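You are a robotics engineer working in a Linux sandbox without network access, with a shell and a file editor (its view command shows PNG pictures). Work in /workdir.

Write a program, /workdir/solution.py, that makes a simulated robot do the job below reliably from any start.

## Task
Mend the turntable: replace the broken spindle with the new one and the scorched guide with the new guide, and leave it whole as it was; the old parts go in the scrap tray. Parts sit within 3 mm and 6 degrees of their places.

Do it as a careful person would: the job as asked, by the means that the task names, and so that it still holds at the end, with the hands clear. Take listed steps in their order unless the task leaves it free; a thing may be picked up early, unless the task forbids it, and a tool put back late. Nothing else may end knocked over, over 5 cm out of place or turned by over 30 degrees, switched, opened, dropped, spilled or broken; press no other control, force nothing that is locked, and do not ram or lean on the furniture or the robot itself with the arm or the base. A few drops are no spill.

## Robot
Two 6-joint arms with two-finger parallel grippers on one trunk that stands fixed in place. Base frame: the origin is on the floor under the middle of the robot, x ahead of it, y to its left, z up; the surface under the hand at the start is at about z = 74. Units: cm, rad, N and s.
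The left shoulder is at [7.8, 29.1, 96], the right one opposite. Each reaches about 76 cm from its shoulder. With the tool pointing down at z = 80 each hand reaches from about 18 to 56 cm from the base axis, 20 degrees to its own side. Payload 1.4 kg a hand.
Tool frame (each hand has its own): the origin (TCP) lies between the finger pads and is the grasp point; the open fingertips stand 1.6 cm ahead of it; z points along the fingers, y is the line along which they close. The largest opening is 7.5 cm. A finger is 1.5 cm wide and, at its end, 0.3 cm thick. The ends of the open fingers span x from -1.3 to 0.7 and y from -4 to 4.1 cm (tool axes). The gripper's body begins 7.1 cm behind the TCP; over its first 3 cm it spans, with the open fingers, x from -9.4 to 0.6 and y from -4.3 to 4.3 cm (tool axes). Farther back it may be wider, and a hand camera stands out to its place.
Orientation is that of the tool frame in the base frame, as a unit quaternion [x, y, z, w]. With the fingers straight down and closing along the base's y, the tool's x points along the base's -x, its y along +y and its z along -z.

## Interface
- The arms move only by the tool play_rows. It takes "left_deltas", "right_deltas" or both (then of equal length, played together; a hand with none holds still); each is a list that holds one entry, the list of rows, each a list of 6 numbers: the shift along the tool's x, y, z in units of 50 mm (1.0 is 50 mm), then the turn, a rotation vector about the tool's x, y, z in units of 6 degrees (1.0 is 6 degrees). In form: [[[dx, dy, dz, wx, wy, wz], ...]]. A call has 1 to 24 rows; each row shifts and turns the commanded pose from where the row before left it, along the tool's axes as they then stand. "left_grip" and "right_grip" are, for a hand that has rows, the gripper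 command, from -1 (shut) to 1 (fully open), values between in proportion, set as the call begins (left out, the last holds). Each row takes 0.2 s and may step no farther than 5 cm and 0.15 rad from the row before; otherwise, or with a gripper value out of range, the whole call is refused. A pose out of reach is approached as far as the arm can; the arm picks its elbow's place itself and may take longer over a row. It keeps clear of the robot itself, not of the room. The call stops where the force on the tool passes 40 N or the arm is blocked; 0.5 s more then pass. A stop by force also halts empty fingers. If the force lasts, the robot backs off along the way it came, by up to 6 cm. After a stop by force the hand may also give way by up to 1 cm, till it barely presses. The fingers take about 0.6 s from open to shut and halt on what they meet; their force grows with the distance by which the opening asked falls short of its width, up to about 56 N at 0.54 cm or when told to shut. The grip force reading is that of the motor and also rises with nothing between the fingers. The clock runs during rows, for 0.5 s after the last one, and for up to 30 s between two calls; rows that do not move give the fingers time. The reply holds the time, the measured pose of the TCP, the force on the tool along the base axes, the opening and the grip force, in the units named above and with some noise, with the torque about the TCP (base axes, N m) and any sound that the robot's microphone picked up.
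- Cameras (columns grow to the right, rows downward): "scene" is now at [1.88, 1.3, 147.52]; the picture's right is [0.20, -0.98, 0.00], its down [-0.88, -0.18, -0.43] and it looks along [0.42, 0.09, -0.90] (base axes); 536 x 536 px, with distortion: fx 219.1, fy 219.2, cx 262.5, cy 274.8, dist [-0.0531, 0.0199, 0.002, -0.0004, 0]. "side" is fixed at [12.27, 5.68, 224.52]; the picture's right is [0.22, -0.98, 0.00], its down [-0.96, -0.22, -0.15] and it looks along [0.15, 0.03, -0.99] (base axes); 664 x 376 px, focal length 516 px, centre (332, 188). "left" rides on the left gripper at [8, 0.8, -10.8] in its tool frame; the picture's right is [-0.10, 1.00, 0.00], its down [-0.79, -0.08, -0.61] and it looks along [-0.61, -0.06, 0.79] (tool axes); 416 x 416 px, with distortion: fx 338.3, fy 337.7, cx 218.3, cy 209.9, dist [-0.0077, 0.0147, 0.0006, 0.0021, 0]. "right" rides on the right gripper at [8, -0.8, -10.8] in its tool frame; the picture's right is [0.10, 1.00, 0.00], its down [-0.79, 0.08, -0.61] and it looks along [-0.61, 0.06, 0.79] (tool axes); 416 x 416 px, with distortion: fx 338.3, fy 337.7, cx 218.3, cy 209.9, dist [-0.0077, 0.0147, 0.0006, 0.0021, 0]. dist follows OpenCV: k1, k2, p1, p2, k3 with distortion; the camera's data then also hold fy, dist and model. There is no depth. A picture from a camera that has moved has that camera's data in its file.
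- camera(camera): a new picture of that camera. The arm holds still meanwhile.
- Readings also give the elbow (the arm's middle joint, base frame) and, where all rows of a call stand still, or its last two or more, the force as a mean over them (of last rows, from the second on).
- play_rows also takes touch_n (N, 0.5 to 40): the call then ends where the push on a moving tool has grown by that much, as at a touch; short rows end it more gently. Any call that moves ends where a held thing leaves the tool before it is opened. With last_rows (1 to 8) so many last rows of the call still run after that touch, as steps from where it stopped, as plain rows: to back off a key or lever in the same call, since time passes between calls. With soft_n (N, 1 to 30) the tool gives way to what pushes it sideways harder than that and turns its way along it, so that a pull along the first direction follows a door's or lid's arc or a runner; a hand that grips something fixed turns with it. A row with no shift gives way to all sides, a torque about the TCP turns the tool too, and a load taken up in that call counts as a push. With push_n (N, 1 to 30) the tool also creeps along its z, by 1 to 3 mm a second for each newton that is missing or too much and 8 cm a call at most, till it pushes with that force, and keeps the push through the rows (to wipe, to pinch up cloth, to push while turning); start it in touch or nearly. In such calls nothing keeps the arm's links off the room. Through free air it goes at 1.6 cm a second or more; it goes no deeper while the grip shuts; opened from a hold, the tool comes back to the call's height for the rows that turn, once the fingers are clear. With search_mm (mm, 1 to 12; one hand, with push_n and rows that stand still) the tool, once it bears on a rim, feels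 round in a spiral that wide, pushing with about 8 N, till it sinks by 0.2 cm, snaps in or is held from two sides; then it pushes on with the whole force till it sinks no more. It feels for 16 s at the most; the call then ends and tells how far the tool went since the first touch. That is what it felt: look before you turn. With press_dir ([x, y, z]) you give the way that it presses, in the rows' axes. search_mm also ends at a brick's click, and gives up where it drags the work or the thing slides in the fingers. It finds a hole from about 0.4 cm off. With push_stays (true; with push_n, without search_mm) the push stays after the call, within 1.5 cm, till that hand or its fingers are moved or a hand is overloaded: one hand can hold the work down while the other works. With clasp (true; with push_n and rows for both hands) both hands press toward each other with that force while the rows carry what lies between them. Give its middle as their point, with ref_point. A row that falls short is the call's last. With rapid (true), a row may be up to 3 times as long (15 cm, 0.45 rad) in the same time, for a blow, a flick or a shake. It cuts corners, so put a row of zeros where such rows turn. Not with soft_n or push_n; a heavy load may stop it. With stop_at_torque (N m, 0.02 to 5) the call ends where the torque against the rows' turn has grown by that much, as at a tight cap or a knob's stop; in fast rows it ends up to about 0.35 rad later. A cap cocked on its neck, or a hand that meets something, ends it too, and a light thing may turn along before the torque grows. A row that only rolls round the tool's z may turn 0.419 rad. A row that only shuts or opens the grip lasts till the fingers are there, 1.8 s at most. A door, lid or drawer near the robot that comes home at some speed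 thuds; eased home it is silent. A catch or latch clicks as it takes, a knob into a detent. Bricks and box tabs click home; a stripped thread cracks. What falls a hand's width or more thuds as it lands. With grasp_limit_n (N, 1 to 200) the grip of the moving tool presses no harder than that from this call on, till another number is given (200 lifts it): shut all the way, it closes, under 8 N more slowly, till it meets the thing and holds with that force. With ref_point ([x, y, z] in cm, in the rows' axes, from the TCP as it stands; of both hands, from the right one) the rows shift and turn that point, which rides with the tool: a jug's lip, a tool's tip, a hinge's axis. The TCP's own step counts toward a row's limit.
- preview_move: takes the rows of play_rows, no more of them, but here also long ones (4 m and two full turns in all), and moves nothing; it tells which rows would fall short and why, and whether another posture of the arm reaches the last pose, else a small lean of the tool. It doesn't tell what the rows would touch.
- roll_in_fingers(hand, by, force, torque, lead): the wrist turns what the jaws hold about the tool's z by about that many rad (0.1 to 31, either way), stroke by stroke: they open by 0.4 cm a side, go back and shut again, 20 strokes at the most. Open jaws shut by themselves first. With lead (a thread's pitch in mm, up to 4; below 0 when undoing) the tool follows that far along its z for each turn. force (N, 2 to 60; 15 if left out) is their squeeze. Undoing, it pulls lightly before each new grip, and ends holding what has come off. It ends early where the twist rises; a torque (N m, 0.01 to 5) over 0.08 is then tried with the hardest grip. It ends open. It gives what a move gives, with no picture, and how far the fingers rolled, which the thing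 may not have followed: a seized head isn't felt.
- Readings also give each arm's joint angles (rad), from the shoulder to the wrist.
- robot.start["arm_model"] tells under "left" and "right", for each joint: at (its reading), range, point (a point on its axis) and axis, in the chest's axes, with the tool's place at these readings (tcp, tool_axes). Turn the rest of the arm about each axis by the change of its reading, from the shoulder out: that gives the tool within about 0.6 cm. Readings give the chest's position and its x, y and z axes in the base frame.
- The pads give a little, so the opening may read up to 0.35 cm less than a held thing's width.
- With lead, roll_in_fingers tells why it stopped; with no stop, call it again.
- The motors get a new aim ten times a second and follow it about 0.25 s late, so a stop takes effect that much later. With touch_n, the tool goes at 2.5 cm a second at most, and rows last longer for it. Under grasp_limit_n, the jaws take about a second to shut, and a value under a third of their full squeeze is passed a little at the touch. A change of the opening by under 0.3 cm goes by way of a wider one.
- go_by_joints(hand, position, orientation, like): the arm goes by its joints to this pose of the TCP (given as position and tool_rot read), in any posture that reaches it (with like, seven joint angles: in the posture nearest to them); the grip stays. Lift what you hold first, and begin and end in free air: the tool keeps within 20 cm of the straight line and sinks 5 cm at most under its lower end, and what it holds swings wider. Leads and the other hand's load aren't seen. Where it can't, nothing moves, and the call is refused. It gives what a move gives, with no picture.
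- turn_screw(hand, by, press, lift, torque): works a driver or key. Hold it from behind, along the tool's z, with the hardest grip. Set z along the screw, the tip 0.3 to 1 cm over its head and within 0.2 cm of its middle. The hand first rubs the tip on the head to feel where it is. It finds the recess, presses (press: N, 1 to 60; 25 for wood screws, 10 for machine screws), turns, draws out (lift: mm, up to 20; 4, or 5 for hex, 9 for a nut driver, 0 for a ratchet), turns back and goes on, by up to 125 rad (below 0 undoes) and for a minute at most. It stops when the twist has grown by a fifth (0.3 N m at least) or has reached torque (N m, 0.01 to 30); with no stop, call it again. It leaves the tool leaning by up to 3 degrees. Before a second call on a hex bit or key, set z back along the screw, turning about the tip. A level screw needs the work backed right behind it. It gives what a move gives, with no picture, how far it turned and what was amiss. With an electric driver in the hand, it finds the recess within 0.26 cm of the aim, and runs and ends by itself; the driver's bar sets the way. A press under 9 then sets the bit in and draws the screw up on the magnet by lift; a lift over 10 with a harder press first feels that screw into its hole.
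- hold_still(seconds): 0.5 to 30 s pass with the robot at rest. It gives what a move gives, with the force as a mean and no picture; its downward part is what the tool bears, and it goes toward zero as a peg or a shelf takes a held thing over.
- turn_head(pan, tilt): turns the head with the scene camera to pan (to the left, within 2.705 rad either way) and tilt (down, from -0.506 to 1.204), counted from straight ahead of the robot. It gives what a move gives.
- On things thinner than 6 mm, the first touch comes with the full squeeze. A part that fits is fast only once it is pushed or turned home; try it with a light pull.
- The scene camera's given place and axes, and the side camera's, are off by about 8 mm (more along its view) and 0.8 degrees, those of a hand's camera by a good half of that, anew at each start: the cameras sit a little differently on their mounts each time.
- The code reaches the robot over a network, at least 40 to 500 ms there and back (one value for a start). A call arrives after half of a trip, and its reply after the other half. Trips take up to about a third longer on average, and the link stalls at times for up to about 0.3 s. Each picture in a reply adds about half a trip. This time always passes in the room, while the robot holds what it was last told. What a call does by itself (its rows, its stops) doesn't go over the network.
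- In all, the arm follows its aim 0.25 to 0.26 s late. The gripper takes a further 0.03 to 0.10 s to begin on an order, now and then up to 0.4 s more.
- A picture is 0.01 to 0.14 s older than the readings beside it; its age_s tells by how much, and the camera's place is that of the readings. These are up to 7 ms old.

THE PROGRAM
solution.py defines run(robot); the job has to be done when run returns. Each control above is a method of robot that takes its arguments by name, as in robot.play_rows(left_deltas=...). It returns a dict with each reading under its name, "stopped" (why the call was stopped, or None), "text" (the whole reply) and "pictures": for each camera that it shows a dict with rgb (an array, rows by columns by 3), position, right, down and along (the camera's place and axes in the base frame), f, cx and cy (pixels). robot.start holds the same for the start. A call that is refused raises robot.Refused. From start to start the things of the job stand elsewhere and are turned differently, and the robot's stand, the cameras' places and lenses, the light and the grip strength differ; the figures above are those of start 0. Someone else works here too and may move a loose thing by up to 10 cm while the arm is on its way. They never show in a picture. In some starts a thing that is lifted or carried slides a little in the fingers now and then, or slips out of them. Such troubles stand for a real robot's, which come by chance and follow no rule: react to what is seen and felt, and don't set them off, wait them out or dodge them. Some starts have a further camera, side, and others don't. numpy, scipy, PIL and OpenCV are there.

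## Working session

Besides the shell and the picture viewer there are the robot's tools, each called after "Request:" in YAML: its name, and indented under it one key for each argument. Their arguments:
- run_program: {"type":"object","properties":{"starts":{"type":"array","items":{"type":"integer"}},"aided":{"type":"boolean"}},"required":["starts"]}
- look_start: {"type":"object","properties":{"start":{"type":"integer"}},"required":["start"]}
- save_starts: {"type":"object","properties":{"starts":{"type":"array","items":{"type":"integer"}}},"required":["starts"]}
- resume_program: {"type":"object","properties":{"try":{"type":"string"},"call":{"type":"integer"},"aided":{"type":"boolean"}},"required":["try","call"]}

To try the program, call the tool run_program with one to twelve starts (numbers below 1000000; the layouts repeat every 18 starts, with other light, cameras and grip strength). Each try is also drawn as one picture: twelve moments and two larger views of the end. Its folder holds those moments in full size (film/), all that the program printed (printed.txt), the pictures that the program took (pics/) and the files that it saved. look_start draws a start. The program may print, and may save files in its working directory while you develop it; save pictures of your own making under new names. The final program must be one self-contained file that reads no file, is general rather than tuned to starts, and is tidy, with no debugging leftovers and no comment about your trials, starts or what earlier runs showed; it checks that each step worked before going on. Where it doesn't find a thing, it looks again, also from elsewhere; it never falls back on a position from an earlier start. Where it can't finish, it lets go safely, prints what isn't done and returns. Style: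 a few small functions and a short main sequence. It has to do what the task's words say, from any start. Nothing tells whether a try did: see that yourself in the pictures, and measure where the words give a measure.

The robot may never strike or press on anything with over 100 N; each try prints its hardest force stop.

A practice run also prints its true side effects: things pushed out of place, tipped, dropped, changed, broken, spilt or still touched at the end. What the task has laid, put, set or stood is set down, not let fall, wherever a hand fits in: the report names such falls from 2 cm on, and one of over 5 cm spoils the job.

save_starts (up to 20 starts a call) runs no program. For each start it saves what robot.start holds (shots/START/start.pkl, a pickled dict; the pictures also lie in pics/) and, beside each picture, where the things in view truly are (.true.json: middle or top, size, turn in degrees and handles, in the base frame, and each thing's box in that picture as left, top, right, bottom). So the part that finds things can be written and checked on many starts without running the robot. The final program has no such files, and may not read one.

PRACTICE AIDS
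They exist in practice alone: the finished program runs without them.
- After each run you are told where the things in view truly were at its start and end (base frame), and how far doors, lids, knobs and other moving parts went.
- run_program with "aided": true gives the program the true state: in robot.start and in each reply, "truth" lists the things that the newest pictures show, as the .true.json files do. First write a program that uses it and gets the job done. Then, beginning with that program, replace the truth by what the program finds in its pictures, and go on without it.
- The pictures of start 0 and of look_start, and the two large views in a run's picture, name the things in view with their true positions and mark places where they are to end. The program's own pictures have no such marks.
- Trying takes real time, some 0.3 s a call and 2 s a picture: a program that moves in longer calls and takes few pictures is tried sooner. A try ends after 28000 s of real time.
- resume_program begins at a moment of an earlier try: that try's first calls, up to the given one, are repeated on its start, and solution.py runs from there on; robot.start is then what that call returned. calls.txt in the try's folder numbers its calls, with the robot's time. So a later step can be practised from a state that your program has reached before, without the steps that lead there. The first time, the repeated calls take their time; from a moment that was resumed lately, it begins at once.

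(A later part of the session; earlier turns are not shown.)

```bash
cd /workdir && cat src/k_main.py
```

```text
# ---------------------------------------------------------------- the job

LEEWAYS = (0.15, 0.15, 0.16, 0.17, 0.18, 0.2, 0.22, 0.24, 0.24, 0.24, 0.24, 0.24)
GUIDE_LEEWAYS = (0.21, 0.22, 0.23, 0.24, 0.25, 0.26)
TRUST, GLASS_SHIFT = np.array([[0.15], [1.0]]), np.array([[0.28], [0.0]])


class Job(Finder):
    """The steps of the repair; each is repeated until the pictures show it done."""

    def bring(self, part, arrived, goals, arms, fitting=False):
        """Takes the part to one of the goals, by way of the bare table if no grasp suits both ends."""
        for leeway in LEEWAYS:
            self.require(part)
            if arrived(leeway):
                return
            poses = goals()
            plan = make_plan(self, part, poses, arms)
            transfer = Transfer(self, part, plan or self.plan_regrasp(part, poses, arms))
            try:
                if plan and fitting:
                    transfer.fit()
                else:
                    transfer.lay()
            except Retry as trouble:
                print(f"{part.name}: {trouble}; trying again")
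                part.failed += (transfer.origin @ transfer.grasp.tool,)
                part.loosen(spread(0.4, 3))
            finally:
                transfer.let_go()
        raise GiveUp(f"the {part.name} does not get to its place")

    def stopovers(self, part, goals, arms, spare):
        """Lists of poses on the bare table that bring the part nearer to its goals, the most useful first."""
        def leading(poses, targets):
            good = np.array([any(ways_to_hold(self, part, pose, targets, arms)) for pose in poses])
            safe = good & np.roll(good, 1) & np.roll(good, -1)
            return list(compress(poses, safe if safe.any() else good))

        wish = apply(self.base.pose, [-12, 34 * arms[0].outward, -5])
        place = self.free_place(arms[0], part, wish, wish, spare)
        stands = spins(shift(place) @ part.rests[0], 0, 360, 15)
        yield leading(stands, goals)
        if tilt(part.pose) > rad(20):
            turned = spins(part.lying_at(place), 0, 360, 15)
            yield leading(turned, goals)
            yield stands
            yield leading(turned, stands)
            yield spins(shift(place) @ part.on_edge, 0, 360, 15)

    def plan_regrasp(self, part, goals, arms):
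        """Tries a place near by, then a roomy one; at last the hand makes do with less room."""
        for margin, spare in product((HAND_MARGIN, HAND_MARGIN / 2), (1.8, 9)):
            for poses in self.stopovers(part, goals, arms, spare):
                plan = make_plan(self, part, poses, arms, margin)
                if plan:
                    return plan
        raise GiveUp(f"no hand can take the {part.name}")

    def near_seat(self, part, pose, distance):
        return any(near(self.base.pose @ seat, pose, distance, 4) for seat in part.seats)

    def seated(self, part, leeway):
        """A part that snaps into a socket is centred by that."""
        centred = self.snapped if part.entry else norm(apply(inv(self.base.pose), part.point)[:2]) < leeway
        return centred and self.near_seat(part, part.pose, 0.5)

    def install(self, part, arms, arrived=None):
        def goals():
            return [self.base.pose @ seat for seat in part.seats]

        self.bring(part, arrived or partial(self.seated, part), goals, arms, fitting=True)

    def in_tray(self, part):
        self.require(self.tray)
        return (np.abs(apply(inv(self.tray.pose) @ part.pose, part.balls[:, :3])) < [11.3, 12.3, 3]).all()

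    def scrap(self, part):
        """A part that has fallen into the tray is taken up again and set down, if a hand fits in."""
        def goals():
            floor = self.tray.pose @ up(-2.6)
            rest = part.lying_at(floor[:3, 3]) if tilt(part.pose) > rad(40) else floor @ part.rests[0]
            return spins(rest, 0, 360, 15)

        self.bring(part, lambda _: self.in_tray(part), goals, [self.right, self.left])
        if part.fallen:
            with suppress(GiveUp):
                self.bring(part, lambda _: self.in_tray(part) and not part.fallen, goals, [self.right, self.left])

    def take_out(self, part):
        """Once an old part is off the base the work can go on; the tray is checked again at the end."""
        try:
            self.scrap(part)
        except GiveUp:
            if norm(part.point - self.base.point) < 20:
                raise

    def set_platter_aside(self):
        platter, guide = self.platter, self.new_guide

        def arrived(_):
            return platter.point[2] < TABLE_Z + 3 and norm(platter.point - guide.point) > platter.radius + 6

        def goals():
            place = self.free_place(self.left, platter, apply(self.base.pose, [0, 48, -5]), [38, 45])
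            return spins(shift(place) @ platter.rests[0], 0, 360, 10)

        self.bring(platter, arrived, goals, [self.left])

    def find_old_guide(self):
        """The new guide is to be turned as the old one is."""
        base, guide = self.base, self.old_guide
        pictures = filter(self.see_hub, self.views(self.right, base.point, 30))
        in_well = [(guide.rests, base.point[2] - 0.4)]
        if not any(self.spot(picture, guide, base.point, 1, in_well) for picture in pictures):
            self.require(guide)
        self.new_guide.seats = spins(GUIDE_SEAT @ turn("z", yaw(inv(base.pose) @ guide.pose)), 0, 360, 120)

    def replace_spindle(self):
        self.take_out(self.old_spindle)
        self.put_spindle_in()

    def put_spindle_in(self):
        self.install(self.new_spindle, [self.right, self.left])

    def replace_guide(self):
        self.take_out(self.old_guide)
        self.put_guide_in()

    def put_guide_in(self):
        """The platter must not lie on the guide or in its way."""
        self.new_guide.loosen(spread(0.4, 2))
        self.find(self.new_guide, patience=1)
        self.set_platter_aside()
        self.install(self.new_guide, [self.left, self.right])

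    def misfits(self):
        """How far platter and guide lie off the spindle, from two sides: glass shifts things along a view."""
        parts, ways, offsets = (self.platter, self.new_guide), [], []
        for arm in (self.right, self.left):
            for picture in islice(self.views(arm, self.base.point + 3 * UP, 38), 3):
                self.see_hub(picture)
                spindle, *poses = found = [self.sighting(picture, part) for part in (self.new_spindle, *parts)]
                if all(pose is not None for pose in found) and self.near_seat(self.new_guide, poses[1], 1.5):
                    way = turn("z", -heading(self.base.point - arm.camera.point))[:2, :2]
                    ways.extend(TRUST * way)
                    offsets.extend(TRUST * (way @ (poses - spindle)[:, :2, 3].T + GLASS_SHIFT))
                    break
        return norm(np.linalg.lstsq(ways, offsets, rcond=None)[0], axis=0) if ways else (np.inf, np.inf)

    def put_platter_back(self):
        """The platter may push the guide aside or ride up on the spindle; then both are put in anew."""
        platter, misfits = self.platter, np.full(2, np.inf)

        def arrived(leeway):
            height = apply(inv(self.base.pose @ PLATTER_SEAT), platter.point)[2]
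            if height < -1.3:
                return False
            misfits[:] = self.misfits() if height < 0.33 else np.inf
            if not self.near_seat(platter, platter.pose, 0.6):
                misfits[0] = np.inf
            return misfits[0] < min(leeway + 0.06, 0.25) or misfits[1] > guide_leeway

        for attempt, guide_leeway in enumerate(GUIDE_LEEWAYS):
            if attempt or not self.snapped:
                self.set_platter_aside()
                self.put_spindle_in()
                self.put_guide_in()
            self.install(platter, [self.left, self.right], arrived)
            if misfits[1] <= guide_leeway and self.snapped:
                return
        raise GiveUp("the platter does not settle on the guide")

    def check_scrap(self):
        self.scrap(self.old_spindle)
        self.scrap(self.old_guide)

    def clear_hands(self):
        for arm in (self.left, self.right, self.left):
            self.park(arm)


def run(robot):
    job = Job(robot)
    to_do = {"find the things": job.survey,
             "take the platter off": job.set_platter_aside,
             "see how the old guide lies": job.find_old_guide,
             "replace the spindle": job.replace_spindle,
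             "replace the guide": job.replace_guide,
             "put the platter back": job.put_platter_back,
             "check the scrap tray": job.check_scrap}
    try:
        for name, step in list(to_do.items()):
            step()
            del to_do[name]
        print("The turntable is mended.")
    except GiveUp as reason:
        print(f"Stopped, as {reason}. Not done: {', '.join(to_do)}.")
    finally:
        job.clear_hands()
```

```bash
cd /workdir && cat src/j_handle.py && cat src/i_find.py
```

```text
# ---------------------------------------------------------------- picking and placing

LEAST_ROOM, HAND_MARGIN = 0.12, 1.3
SLIDES = (([0.05, 0.03, 0.05], [0.3, 0.6, 0.15]), ([0.3, 0.1, 0.3], [3, 6, 1]), ([0.6, 0.2, 0.6], [8, 18, 5]))
RUBS = [0.27 * UP] + [apply(turn("z", rad(155 * k)), [0.3 + 0.035 * k, 0, 0.27]) for k in range(12)]
Plan = namedtuple("Plan", "arm grasp goal")


class Retry(Exception):
    """A step did not work and is to be begun again."""


def need(condition, trouble):
    if not condition:
        raise Retry(trouble)


def in_fingers(tool, cm, degrees):
    """Doubt about a part's pose, given along and about the axes of the tool that holds it."""
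    slopes = adjoint(tool @ shift(PAD))
    return slopes @ spread(cm, degrees) @ slopes.T


def hand_fits(bench, arm, part, pose, grasp, margin):
    """Whether the open hand has room at a part with this pose; toward the fingertips it needs less."""
    tool = pose @ grasp.tool
    hand = bench.arm_balls(arm, tool, hand_balls(grasp.opening))
    hand[:, 3] += np.minimum(0.1 * norm(hand[:, :3] - tool[:3, 3], axis=1), margin) - 0.35
    blocks_view = "holder" not in part.watchers and arm.outward * (tool[1, 3] - bench.base.point[1]) < -3
    return not blocks_view and bench.gap(arm, hand, [part, bench.other(arm)]) > 0


def carrying_way(bench, part, plan):
    """Balls for the arm and its load at each pose of a free way from the part to its goal; empty if none."""
    hand = np.r_[hand_balls(plan.grasp.widths[1]), placed(inv(plan.grasp.tool), part.balls)]
    start, end = (up(part.lift) @ pose @ plan.grasp.tool for pose in (part.pose, plan.goal))
    way = bench.route(plan.arm, start, end, hand, [part, bench.other(plan.arm)])
    stations = [up(-part.lift) @ start, *way, up(-part.lift) @ end, up(3) @ end] if way else []
    return [bench.arm_balls(plan.arm, pose, hand) for pose in plan.arm.path(stations, 5.0)]


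def watching_posts(bench, part, plan):
    """Poses from which the other hand's camera sees the part over the base, clear of the way that it comes."""
    helper, point, distance = bench.other(plan.arm), bench.base.point + UP, part.distance + 4
    way = np.concatenate(carrying_way(bench, part, plan))
    holder = bench.arm_balls(plan.arm, plan.goal @ plan.grasp.tool, hand_balls(0))
    present = [helper.pose] if faces(helper, point, distance) else []
    for view in chain(present, bench.viewpoints(helper, point, distance, 62)):
        eye = apply(view, helper.mount[:3, 3])
        edges = apply(plan.goal, part.rim(apply(inv(plan.goal), eye)))
        rays = apply(inv(view @ helper.mount), edges + UP)
        if ((np.abs(rays[:, :2]) < 0.58 * rays[:, 2:]).all() and in_sight(eye, edges, holder) > 55
                and in_sight(eye, point[None], holder) and clearance(bench.arm_balls(helper, view), way) > 4):
            yield view


def ways_to_hold(bench, part, pose, goals, arms, margin=HAND_MARGIN):
    """Arms and grasps that suit the pose and a goal: first those that leave the joints room and have not failed."""
    options = []
    turns = [norm(to_twist(inv(pose) @ goal)[3:]) for goal in goals]
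    for (rank, arm), grasp in product(enumerate(arms), part.grasps):
        room = min(arm.room(pose @ grasp.tool), 0.5)
        if room > LEAST_ROOM and hand_fits(bench, arm, part, pose, grasp, margin):
            cost = grasp.cost + 0.2 * rank + 0.15 * sum(near(pose @ grasp.tool, tool, 5, 30) for tool in part.failed)
            for goal, angle in zip(goals, turns):
                least = min(room, arm.room(goal @ grasp.tool))
                if least > LEAST_ROOM:
                    options.append((cost + 0.02 * angle - least, Plan(arm, grasp, goal)))
    plans = (plan for _, plan in sorted(options, key=lambda option: option[0]))
    return (plan for plan in plans if hand_fits(bench, plan.arm, part, plan.goal, plan.grasp, margin))


def make_plan(bench, part, goals, arms, margin=HAND_MARGIN):
    plans = islice(ways_to_hold(bench, part, part.pose, goals, arms, margin), 30)
    return next((plan for plan in plans if carrying_way(bench, part, plan)), None)


class Transfer:
    """One hand takes one part from where it lies to a goal."""

    def __init__(self, bench, part, plan):
        self.bench, self.part, self.plan = bench, part, plan
        self.origin, self.droop, self.begun = part.pose, 0.0, False
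        self.arm, self.grasp, self.goal = plan
        self.helper, self.free_trim = bench.other(self.arm), self.arm.trim
        self.watchers = [self.arm if role == "holder" else self.helper for role in part.watchers]

    def holds(self):
        least, most = self.grasp.widths
        return self.part.holder is self.arm and least < self.arm.opening < most and self.arm.squeeze > 8

    def check(self):
        """Makes sure that the part is still held, and follows how it hangs."""
        need(self.holds(), "it is not between the fingers")
        part, tool, before = self.part, self.grasp.tool, self.droop
        self.droop = -np.sign(tool[:2, 1] @ tool[:2, 3]) * part.droop(self.arm.opening)
        part.anchor = shift(PAD) @ turn("x", self.droop - before) @ shift(-PAD) @ part.anchor

    def post_helper(self):
        bench, helper = self.bench, self.helper
        posts = islice(watching_posts(bench, self.part, self.plan), 6 if helper in self.watchers else 0)
        if any(near(helper.pose, post, 0.01, 0.1) or bench.travel(helper, post) for post in posts):
            bench.see_hub(bench.look(helper))
        else:
            bench.park(helper)

    def reach(self):
        """Brings the open fingers round the part, looking on the way whether it is still there."""
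        bench, arm, part, tool = self.bench, self.arm, self.part, self.grasp.tool
        arm.grip(self.grasp.opening)
        above = part.pose @ tool @ up(-4.5)
        if not bench.route(arm, arm.pose, above):
            bench.park(arm)
        need(bench.travel(arm, above), "there is no way to it")
        for back in (1.8, 0):
            need(arm not in self.watchers or bench.see(bench.look(arm), part), "it has been moved")
            self.begun = True
            arm.settle(part.pose @ tool @ up(-back), 0.2, tries=3, step=0.6)
        need(near(arm.pose, part.pose @ tool, 0.6, 3), "the hand is blocked")

    def shut(self):
        """Shuts the fingers; their opening tells if they have gone too deep or not deep enough, and they try anew."""
        arm, part, (least, most) = self.arm, self.part, self.part.snug
        arm.grip(0, part.force)
        for _ in range(4):
            if self.grasp.widths[0] < arm.opening < least:
                part.anchor = up(-0.22) @ part.anchor
            elif arm.opening > min(self.grasp.widths[1], most):
                part.anchor, least = up(0.35 if arm.opening > 1 else 0.18) @ part.anchor, 0
            else:
                return
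            arm.grip(self.grasp.opening)
            arm.settle(part.pose @ self.grasp.tool, 0.1, tries=2, step=0.6)
            arm.grip(0, part.force)

    def pick(self):
        arm, part, tool = self.arm, self.part, self.grasp.tool
        self.reach()
        self.origin, self.free_trim = part.pose, arm.trim
        self.shut()
        start, opening = arm.pose, arm.opening
        caught = from_twist(to_twist(inv(start) @ part.pose @ tool) * [1, 0, 1, 0, 1, 0])
        part.put(start @ caught @ inv(tool), in_fingers(tool, [0.3, 0.1, 0.25], [3, 3, 1.3 if part.weight else 3]), arm)
        self.check()
        arm.load = (apply(part.local, -1.5 * UP), part.weight)
        for height in (0.6 * part.lift,) * bool(part.weight) + tuple(part.lift + np.arange(3)):
            self.move(up(height) @ self.origin, step=0.4)
            need(not part.weight or arm.opening < opening + 0.09, "it sags in the fingers")
            if height >= part.lift and part.point[2] > self.origin[2, 3] + part.lift - 1:
                return
        raise Retry("it does not come loose")

    def watch(self, picture):
        """Sees how the part sits in the fingers, allowing for a slide if it is not where it was."""
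        before = self.bench.belief.covariance.copy()
        for cm, degrees in SLIDES:
            self.part.loosen(in_fingers(inv(self.part.local), cm, degrees))
            if self.bench.see(picture, self.part):
                return True
        self.bench.belief.covariance = before
        return False

    def glance(self):
        if self.arm in self.watchers:
            self.watch(self.bench.look(self.arm))

    def move(self, pose, **options):
        self.arm.move(pose @ inv(self.part.local), **options)
        self.check()

    def carry(self, pose):
        arrived = self.bench.travel(self.arm, pose @ inv(self.part.local), 1.5 if self.part.weight else 2.0)
        self.check()
        need(arrived, "its way is blocked")

    def steer(self, goal):
        """Holds the part where the shoulder can swing it down onto the goal while the other joints stick."""
        arm, part, goal = self.arm, self.part, goal @ self.part.foot
        for leeway in np.maximum(0.07, np.linspace(0, 0.2, 16)):
            foot = part.pose @ part.foot
            hover, landing = arm.swung(goal, goal[2, 3] + part.hover), arm.swung(foot, goal[2, 3])
            if near(landing, goal, leeway, 1.5) and near(foot, hover, 0.35, 3):
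                return
            pose = (arm.nudged(foot, hover[:3, 3]) if near(landing, goal, 0.6, 1.4) else hover) @ inv(part.foot)
            need(arm.room(pose @ inv(part.local)) > 0.02, "it sits askew in the fingers")
            self.move(pose, step=0.5)

    def align(self, seat):
        """Steers the part over its seat on the base by pictures that show both."""
        bench, seen = self.bench, 0
        for looker in islice(cycle(self.watchers[::-1]), 6):
            picture = bench.look(looker)
            bench.see_hub(picture)
            if self.watch(picture):
                seen += 1
                self.steer(up(self.part.entry) @ bench.base.pose @ seat)
            if seen == 3:
                break
        need(seen, "it is not to be seen in the fingers")

    def lower(self, goal):
        self.move(self.arm.swung(self.part.pose, goal[2, 3] - 0.2), step=0.25, press=1.0)

    def set_down(self, goal):
        self.carry(up(self.part.lift) @ goal)
        self.glance()
        self.move(self.arm.swung(goal, goal[2, 3] + 1.2), step=0.5)
        self.lower(goal)

    def press_home(self, home):
        """Rubs a part to and fro in its hole till it sinks onto the shaft, then presses it till it snaps on."""
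        arm, part = self.arm, self.part

        def sinks(offset, force=None):
            foot = arm.nudged(part.pose @ part.foot, (home @ part.foot)[:3, 3] + offset)
            self.move(foot @ inv(part.foot), step=0.2, press=force)
            return part.point[2] < home[2, 3] + 0.5

        if any(map(sinks, RUBS)):
            for force in (4, 8, 13):
                if not sinks(0, force) or self.bench.snapped:
                    return

    def insert(self, seat):
        """Tells whether the part has gone home; if not, it is lifted off again."""
        arm, part = self.arm, self.part
        self.align(seat)
        home, trim = self.bench.base.pose @ seat, arm.trim
        self.lower(up(part.entry) @ home)
        if part.entry:
            self.press_home(home)
        if near(part.pose, home, 0.5 if part.entry else 0.7, 8):
            return True
        arm.trim = trim
        self.move(arm.nudged(part.pose, np.r_[part.point[:2], home[2, 3] + part.entry + part.hover]), step=0.25)
        return False

    def release(self):
        """Lets the support take the part over, opens the fingers and draws them away."""
        arm, part, pose = self.arm, self.part, self.arm.pose
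        if part.holder:
            part.fallen = not self.holds()
            part.come_to_rest()
            if part.fallen and norm(part.point[:2] - self.origin[:2, 3]) < 2:
                part.put(self.origin, LOOSE)
        if arm.load[1] or part.entry:
            arm.load, arm.trim = NO_LOAD, self.free_trim
            arm.move(pose, press=0)
        arm.grip(self.grasp.opening)
        arm.move(pose @ up(-2.5), up(3) @ pose @ up(-3.5), step=0.6)
        self.begun = False

    def let_go(self):
        """Puts a part that is still held back where it was taken from, and frees the hand."""
        if self.holds():
            with suppress(Retry):
                self.set_down(self.origin)
        if self.begun:
            self.release()

    def lay(self):
        self.bench.park(self.helper)
        self.pick()
        self.glance()
        self.set_down(self.goal)
        self.release()

    def fit(self):
        seat = min(self.part.seats, key=lambda seat: norm(to_twist(inv(self.goal) @ self.bench.base.pose @ seat)))
        self.post_helper()
        self.pick()
        self.glance()
        self.carry(up(self.part.lift) @ self.goal)
        need(any(self.insert(seat) for _ in range(6)), "it does not go home")
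        self.release()


# ---------------------------------------------------------------- finding things

SEARCH = ((0, 0), (0, -16), (0, 16), (14, 0), (-10, 0), (10, -30), (10, 30))
SURFACES = (TABLE_Z, TABLE_Z + 0.8, TABLE_Z + 5.1)
LOOSE = spread(0.6, 5)
VIEWS = ((1.0, 68, 0), (1.0, 60, 50), (1.0, 60, -50), (1.5, 75, 0), (1.2, 50, 100), (1.2, 50, -100))
Match = namedtuple("Match", "fit pose doubt shape free usual")


def merit(match):
    return match.fit.count * match.fit.share * (0.8 if match.doubt is LOOSE else 1)


def is_sure(match):
    return match.usual and match.fit.share > 0.85 and match.fit.count > 55


def take(picture, thing, match):
    """Puts the thing where the match shows it, at the height of the surface that it was sought on."""
    found = picture.camera.pose @ match.fit.pose
    pose = turn("z", yaw(found @ inv(match.pose))) @ match.pose
    thing.put(shift((found - pose)[:2, 3], 0) @ pose, match.doubt)
    return observe(picture, thing, match.shape, match.free)


class Finder(Bench):
    """Knows the things of the job and finds them with the hands' cameras."""

    def __init__(self, robot):
        super().__init__(robot)
        self.base, self.tray = self.add(Base, "base"), self.add(Tray, "scrap tray")
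        self.block, self.platter = self.add(Block, "drilled block"), self.add(Platter, "glass platter")
        self.old_spindle, self.new_spindle = self.add(BrokenSpindle, "broken spindle"), self.add(Spindle, "new spindle")
        self.old_guide, self.new_guide = self.add(ScorchedGuide, "scorched guide"), self.add(Guide, "new guide")
        self.parts = [thing for thing in self.things if isinstance(thing, Part)]
        self.guess = Thing(self.belief, "guess")

    def see(self, picture, thing):
        """Whether the picture shows the thing about where it is believed to be."""
        covered = thing is self.base and self.base.covered
        free = picture.free if covered else self.unhidden(picture, thing, thing.point[2] + 0.4)
        return thing.known and any(observe(picture, thing, shape, free) for shape in thing.shapes())

    def see_hub(self, picture):
        """Ties the picture to the base, and to the new spindle on it, which also shows through the platter."""
        base, spindle = self.base, self.new_spindle
        marks = [base, spindle] if not spindle.holder and norm(spindle.point - base.point) < 2 else [base]
        return any([self.see(picture, mark) for mark in marks])

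    def is_possible(self, picture, part, seen_pose, surface):
        """A part has its colour, does not sink into the surface and is not the other part of its kind."""
        pose = picture.camera.pose @ seen_pose
        twins = [other for other in self.parts if other.known and other is not part and other.balls is part.balls]
        return (part.has_its_colour(picture, pose) and pose[2, 3] - part.height(pose) > surface - 0.8
                and all(norm(twin.point - pose[:3, 3]) > 3 for twin in twins))

    def matches(self, picture, thing, centre, reach, stance, surface):
        """For each of its shapes, where the picture best shows the thing resting on the surface, if it does."""
        centre = np.r_[centre[:2], surface + stance[0][2, 3]]
        free = self.unhidden(picture, thing, centre[2] + 0.4)
        rests = [up(surface) @ rest for rest in stance]
        if thing not in self.parts:
            doubts = [spread([1.5, 1.5, 0.05], [0.1, 0.1, 4])]
        elif surface == TABLE_Z and stance is thing.rests:
            doubts = [spread([0.6, 0.6, 0.15], [1.5, 1.5, 5]), LOOSE]
        else:
            doubts = [LOOSE]

        def match(pose, doubt):
            self.guess.put(pose, doubt)
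            return Match(measure(picture, self.guess, shape, free)[0], pose, doubt, shape, free, stance is thing.rests)

        for shape in thing.shapes():
            poses = likely_poses(picture, free, shape, rests, centre, reach, thing.cell)
            best = max(starmap(match, product(poses, doubts)), key=merit)
            fit = best.fit
            if (fit.share > thing.share + 0.05 and fit.count > 0.3 * len(shape(inv(fit.pose)[:3, 3]).points)
                    and (thing not in self.parts or self.is_possible(picture, thing, fit.pose, surface))):
                yield best

    def spot(self, picture, thing, centre, reach, ways):
        """Takes the best match for the thing near the centre, for any of these stances and surfaces; or None."""
        doubtful = []
        for match in chain.from_iterable(self.matches(picture, thing, centre, reach, *way) for way in ways):
            if is_sure(match) and take(picture, thing, match):
                return match
            doubtful.append(match)
        return next((match for match in sorted(doubtful, key=merit)[::-1] if take(picture, thing, match)), None)

    def sighting(self, picture, part):
        """The pose of a level part as this picture alone shows it, or None."""
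        self.guess.put(part.pose, spread(0.4, [0.5, 0.5, 4]))
        fit, _ = measure(picture, self.guess, part.shape, self.unhidden(picture, part, part.point[2] + 0.4))
        return picture.camera.pose @ fit.pose if fit.share > part.share - 0.1 and fit.count > 45 else None

    def views(self, arm, point, distance):
        """Pictures of a point from one side after another."""
        ready = bool(faces(arm, point, distance))
        if ready:
            yield self.look(arm)
        for farther, elevation, azimuth in VIEWS[ready:]:
            if self.face(arm, point, distance * farther, elevation, azimuth):
                yield self.look(arm)

    def confirm(self, arm, part):
        """Whether further views bear out a match and show how the part is turned."""
        hits, oriented = 0, False
        for count, picture in enumerate(self.views(arm, part.point, part.distance)):
            if self.see(picture, part):
                hits, oriented = hits + 1, part.orient(picture) or oriented
            elif count > 2 * hits:
                return False
            if oriented and hits > 1:
                return True
        return False

    def identify(self, picture, thing, centre):
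        """Whether the picture shows the thing, where it was or else on the table, the tray or the base."""
        known, pose = thing.known, thing.pose
        if thing not in self.parts:
            return self.see(picture, thing) or self.spot(picture, thing, centre, 18, [(thing.rests, TABLE_Z)])
        if norm(centre - self.base.point) < 12:
            self.see_hub(picture)
        if self.see(picture, thing) and thing.orient(picture):
            return True
        match = self.spot(picture, thing, centre, 18, product(thing.stances(), SURFACES if known else SURFACES[:1]))
        if match and (is_sure(match) and thing.orient(picture) or self.confirm(picture.camera.holder, thing)):
            return True
        thing.put(pose, LOOSE)
        thing.known = known
        return False

    def find(self, thing, point=None, arm=None, patience=len(SEARCH)):
        """Looks for a thing round the point or where it was last, then farther off."""
        point = thing.point if point is None else point
        for count, (x, y) in enumerate(SEARCH[:patience]):
            place = point + [x, y, 0]
            looker = arm or (self.left if place[1] > self.base.point[1] + 3 else self.right)
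            self.park(self.other(looker))
            distance = thing.distance + 12 * (count > 0 or not thing.known) * (thing.distance < 35)
            pictures = islice(self.views(looker, place, distance), 2 if count else 6)
            if any(self.identify(picture, thing, place) for picture in pictures):
                return True
            arm = None
        return False

    def require(self, thing, *where):
        if not self.find(thing, *where):
            raise GiveUp(f"the {thing.name} is not to be seen")

    def calibrate(self, arm):
        """Views of the base from several sides show how far the arm's readings are off."""
        self.park(self.other(arm))
        shown = filter(lambda picture: self.see(picture, self.base), self.views(arm, self.base.point, 40))
        if len(list(islice(shown, 3))) < 2:
            raise GiveUp(f"the {arm.side} camera does not show the base")

    def survey(self):
        """Finds all that stands on the table; the old parts are taken to be in their places."""
        for arm in (self.left, self.right):
            self.look(arm)
        self.require(self.base, np.array([40, 0, TABLE_Z + 5]), self.left)
        self.platter.put(self.base.pose @ PLATTER_SEAT, spread(0.3, 1))
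        self.calibrate(self.right)
        self.require(self.tray, apply(self.base.pose, [0, -30, -3]))
        self.find(self.block, apply(self.base.pose, [-12, -26, -3]), patience=1)
        self.require(self.new_spindle, apply(self.base.pose, [-14, -27, -3]))
        self.calibrate(self.left)
        self.require(self.new_guide, apply(self.base.pose, [0, 30, -4]))
        self.base.covered = False
        self.base.loosen(spread([0.15, 0.15, 0.03], [0, 0, 0.2]))
        seats = {self.platter: PLATTER_SEAT, self.old_guide: GUIDE_SEAT, self.old_spindle: SPINDLE_SEAT}
        for part, seat in seats.items():
            part.put(self.base.pose @ seat, spread([0.5, 0.5, 0.1], [0.5, 0.5, 2]))

    def free_place(self, arm, part, middle, wish, spare=1.8):
        """Looks round the middle for the place nearest to the wish where the table is bare and the part has room."""
        grid = level_grid(np.r_[middle[:2], TABLE_Z], 36, 1.0)
        own = norm((grid - part.point)[..., :2], axis=2) < part.radius + 1
        beside = np.array([distances(self.base.solids, apply(inv(self.base.pose), row)) > 0.5 for row in grid])
        bare, room, wood = np.zeros(own.shape, np.uint8), np.zeros(own.shape), None
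        for x, y in ((0, 0), (-8, 12), (10, 12), (16, -4), (-10, -4), (2, 20)):
            if (room > spare).sum() <= 10 and self.face(arm, middle + [x, y * arm.outward, 0], 48, 60):
                picture = self.look(arm)
                pixels = picture.locate(grid)
                seen = sample(self.unhidden(picture, part, TABLE_Z), pixels) > 0.99
                red, green, blue = cv2.split(np.log(sample(picture.channels[ANY], pixels) + 0.05))
                tint = np.dstack([red - blue, red - green, green / 3])
                wood = np.median(tint[seen & (norm(grid - middle, axis=2) < 15)], 0) if wood is None else wood
                bare[seen & beside & (own | (norm(tint - wood, axis=2) < 0.2))] = 1
                room = cv2.distanceTransform(np.pad(bare, 1), cv2.DIST_L2, 5)[1:-1, 1:-1] - part.radius
        if room.max() <= 0:
            raise GiveUp(f"there is no room on the table for the {part.name}")
        places = grid[room >= min(spare, room.max())]
        return places[norm(places[:, :2] - wish[:2], axis=1).argmin()]
```

```bash
cd /workdir && cat mk.py && cat dev/ed.py && cat runs/080_start2002/printed.txt | head -30 && grep -n "" runs/080_start2002/dbg.txt | sed -n 1,5p && wc -l runs/080_start2002/dbg.txt runs/080_start2002/calls.txt
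```

```text
import sys,glob,pickle,zlib,base64
script=sys.argv[1];out=''.join(open(f).read() for f in sorted(glob.glob('/workdir/src/*.py')))
if script!='final':
    if len(sys.argv)>2:
        out+='CALL0=%s\n'%sys.argv[3]
        f=glob.glob('/workdir/runs/%s*/snaps.pkl'%sys.argv[2])
        if f: out+='SNAP=%r\n'%base64.b64encode(zlib.compress(pickle.load(open(sorted(f)[0],'rb'))[int(sys.argv[3])]))
    out+=''.join(open('/workdir/dev/%s.py'%n).read() for n in ['rec']+script.split('+'))
open('/workdir/solution.py','w').write(out);compile(out,'solution.py','exec')
def P(f): return '/workdir/'+f if '/' in f else '/workdir/src/%s.py'%f
def sub(f,a,b):
    f=P(f);s=open(f).read();assert a in s,(f,a);open(f,'w').write(s.replace(a,b,1))
def cut(f,a,b,new=''):
    f=P(f);s=open(f).read();i=s.index(a);j=s.index(b,i+1) if b else len(s);open(f,'w').write(s[:i]+new+s[j:])
scorched guide: it is not between the fingers; trying again
EXC GiveUp('no hand can take the new guide')
1:===== survey 0
2:#5 t8 r to [ 32. -42.  97.] err [0.17 0.05 0.12] [-0.3 -0.4 -0.2] trim 2 Fz 0.2 w 7.5   
3:#6 t11 l to [ 31.8   7.8 102.4] err [-0.11 -0.1   0.02] [ 0.2 -0.4  0. ] trim 2 Fz -1.4 w 7.5   
4:   pic 8 l base OK 0.97/188 chi 6 [46.69 -8.48 79.  ] yaw -2.4 tilt 0.0  
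5:#9 t18 l to [32. 42. 97.] err [-0.08 -0.15  0.13] [-0. -0. -0.] trim 3 Fz -2.0 w 7.5   
  277 runs/080_start2002/dbg.txt
  388 runs/080_start2002/calls.txt
  665 total
```

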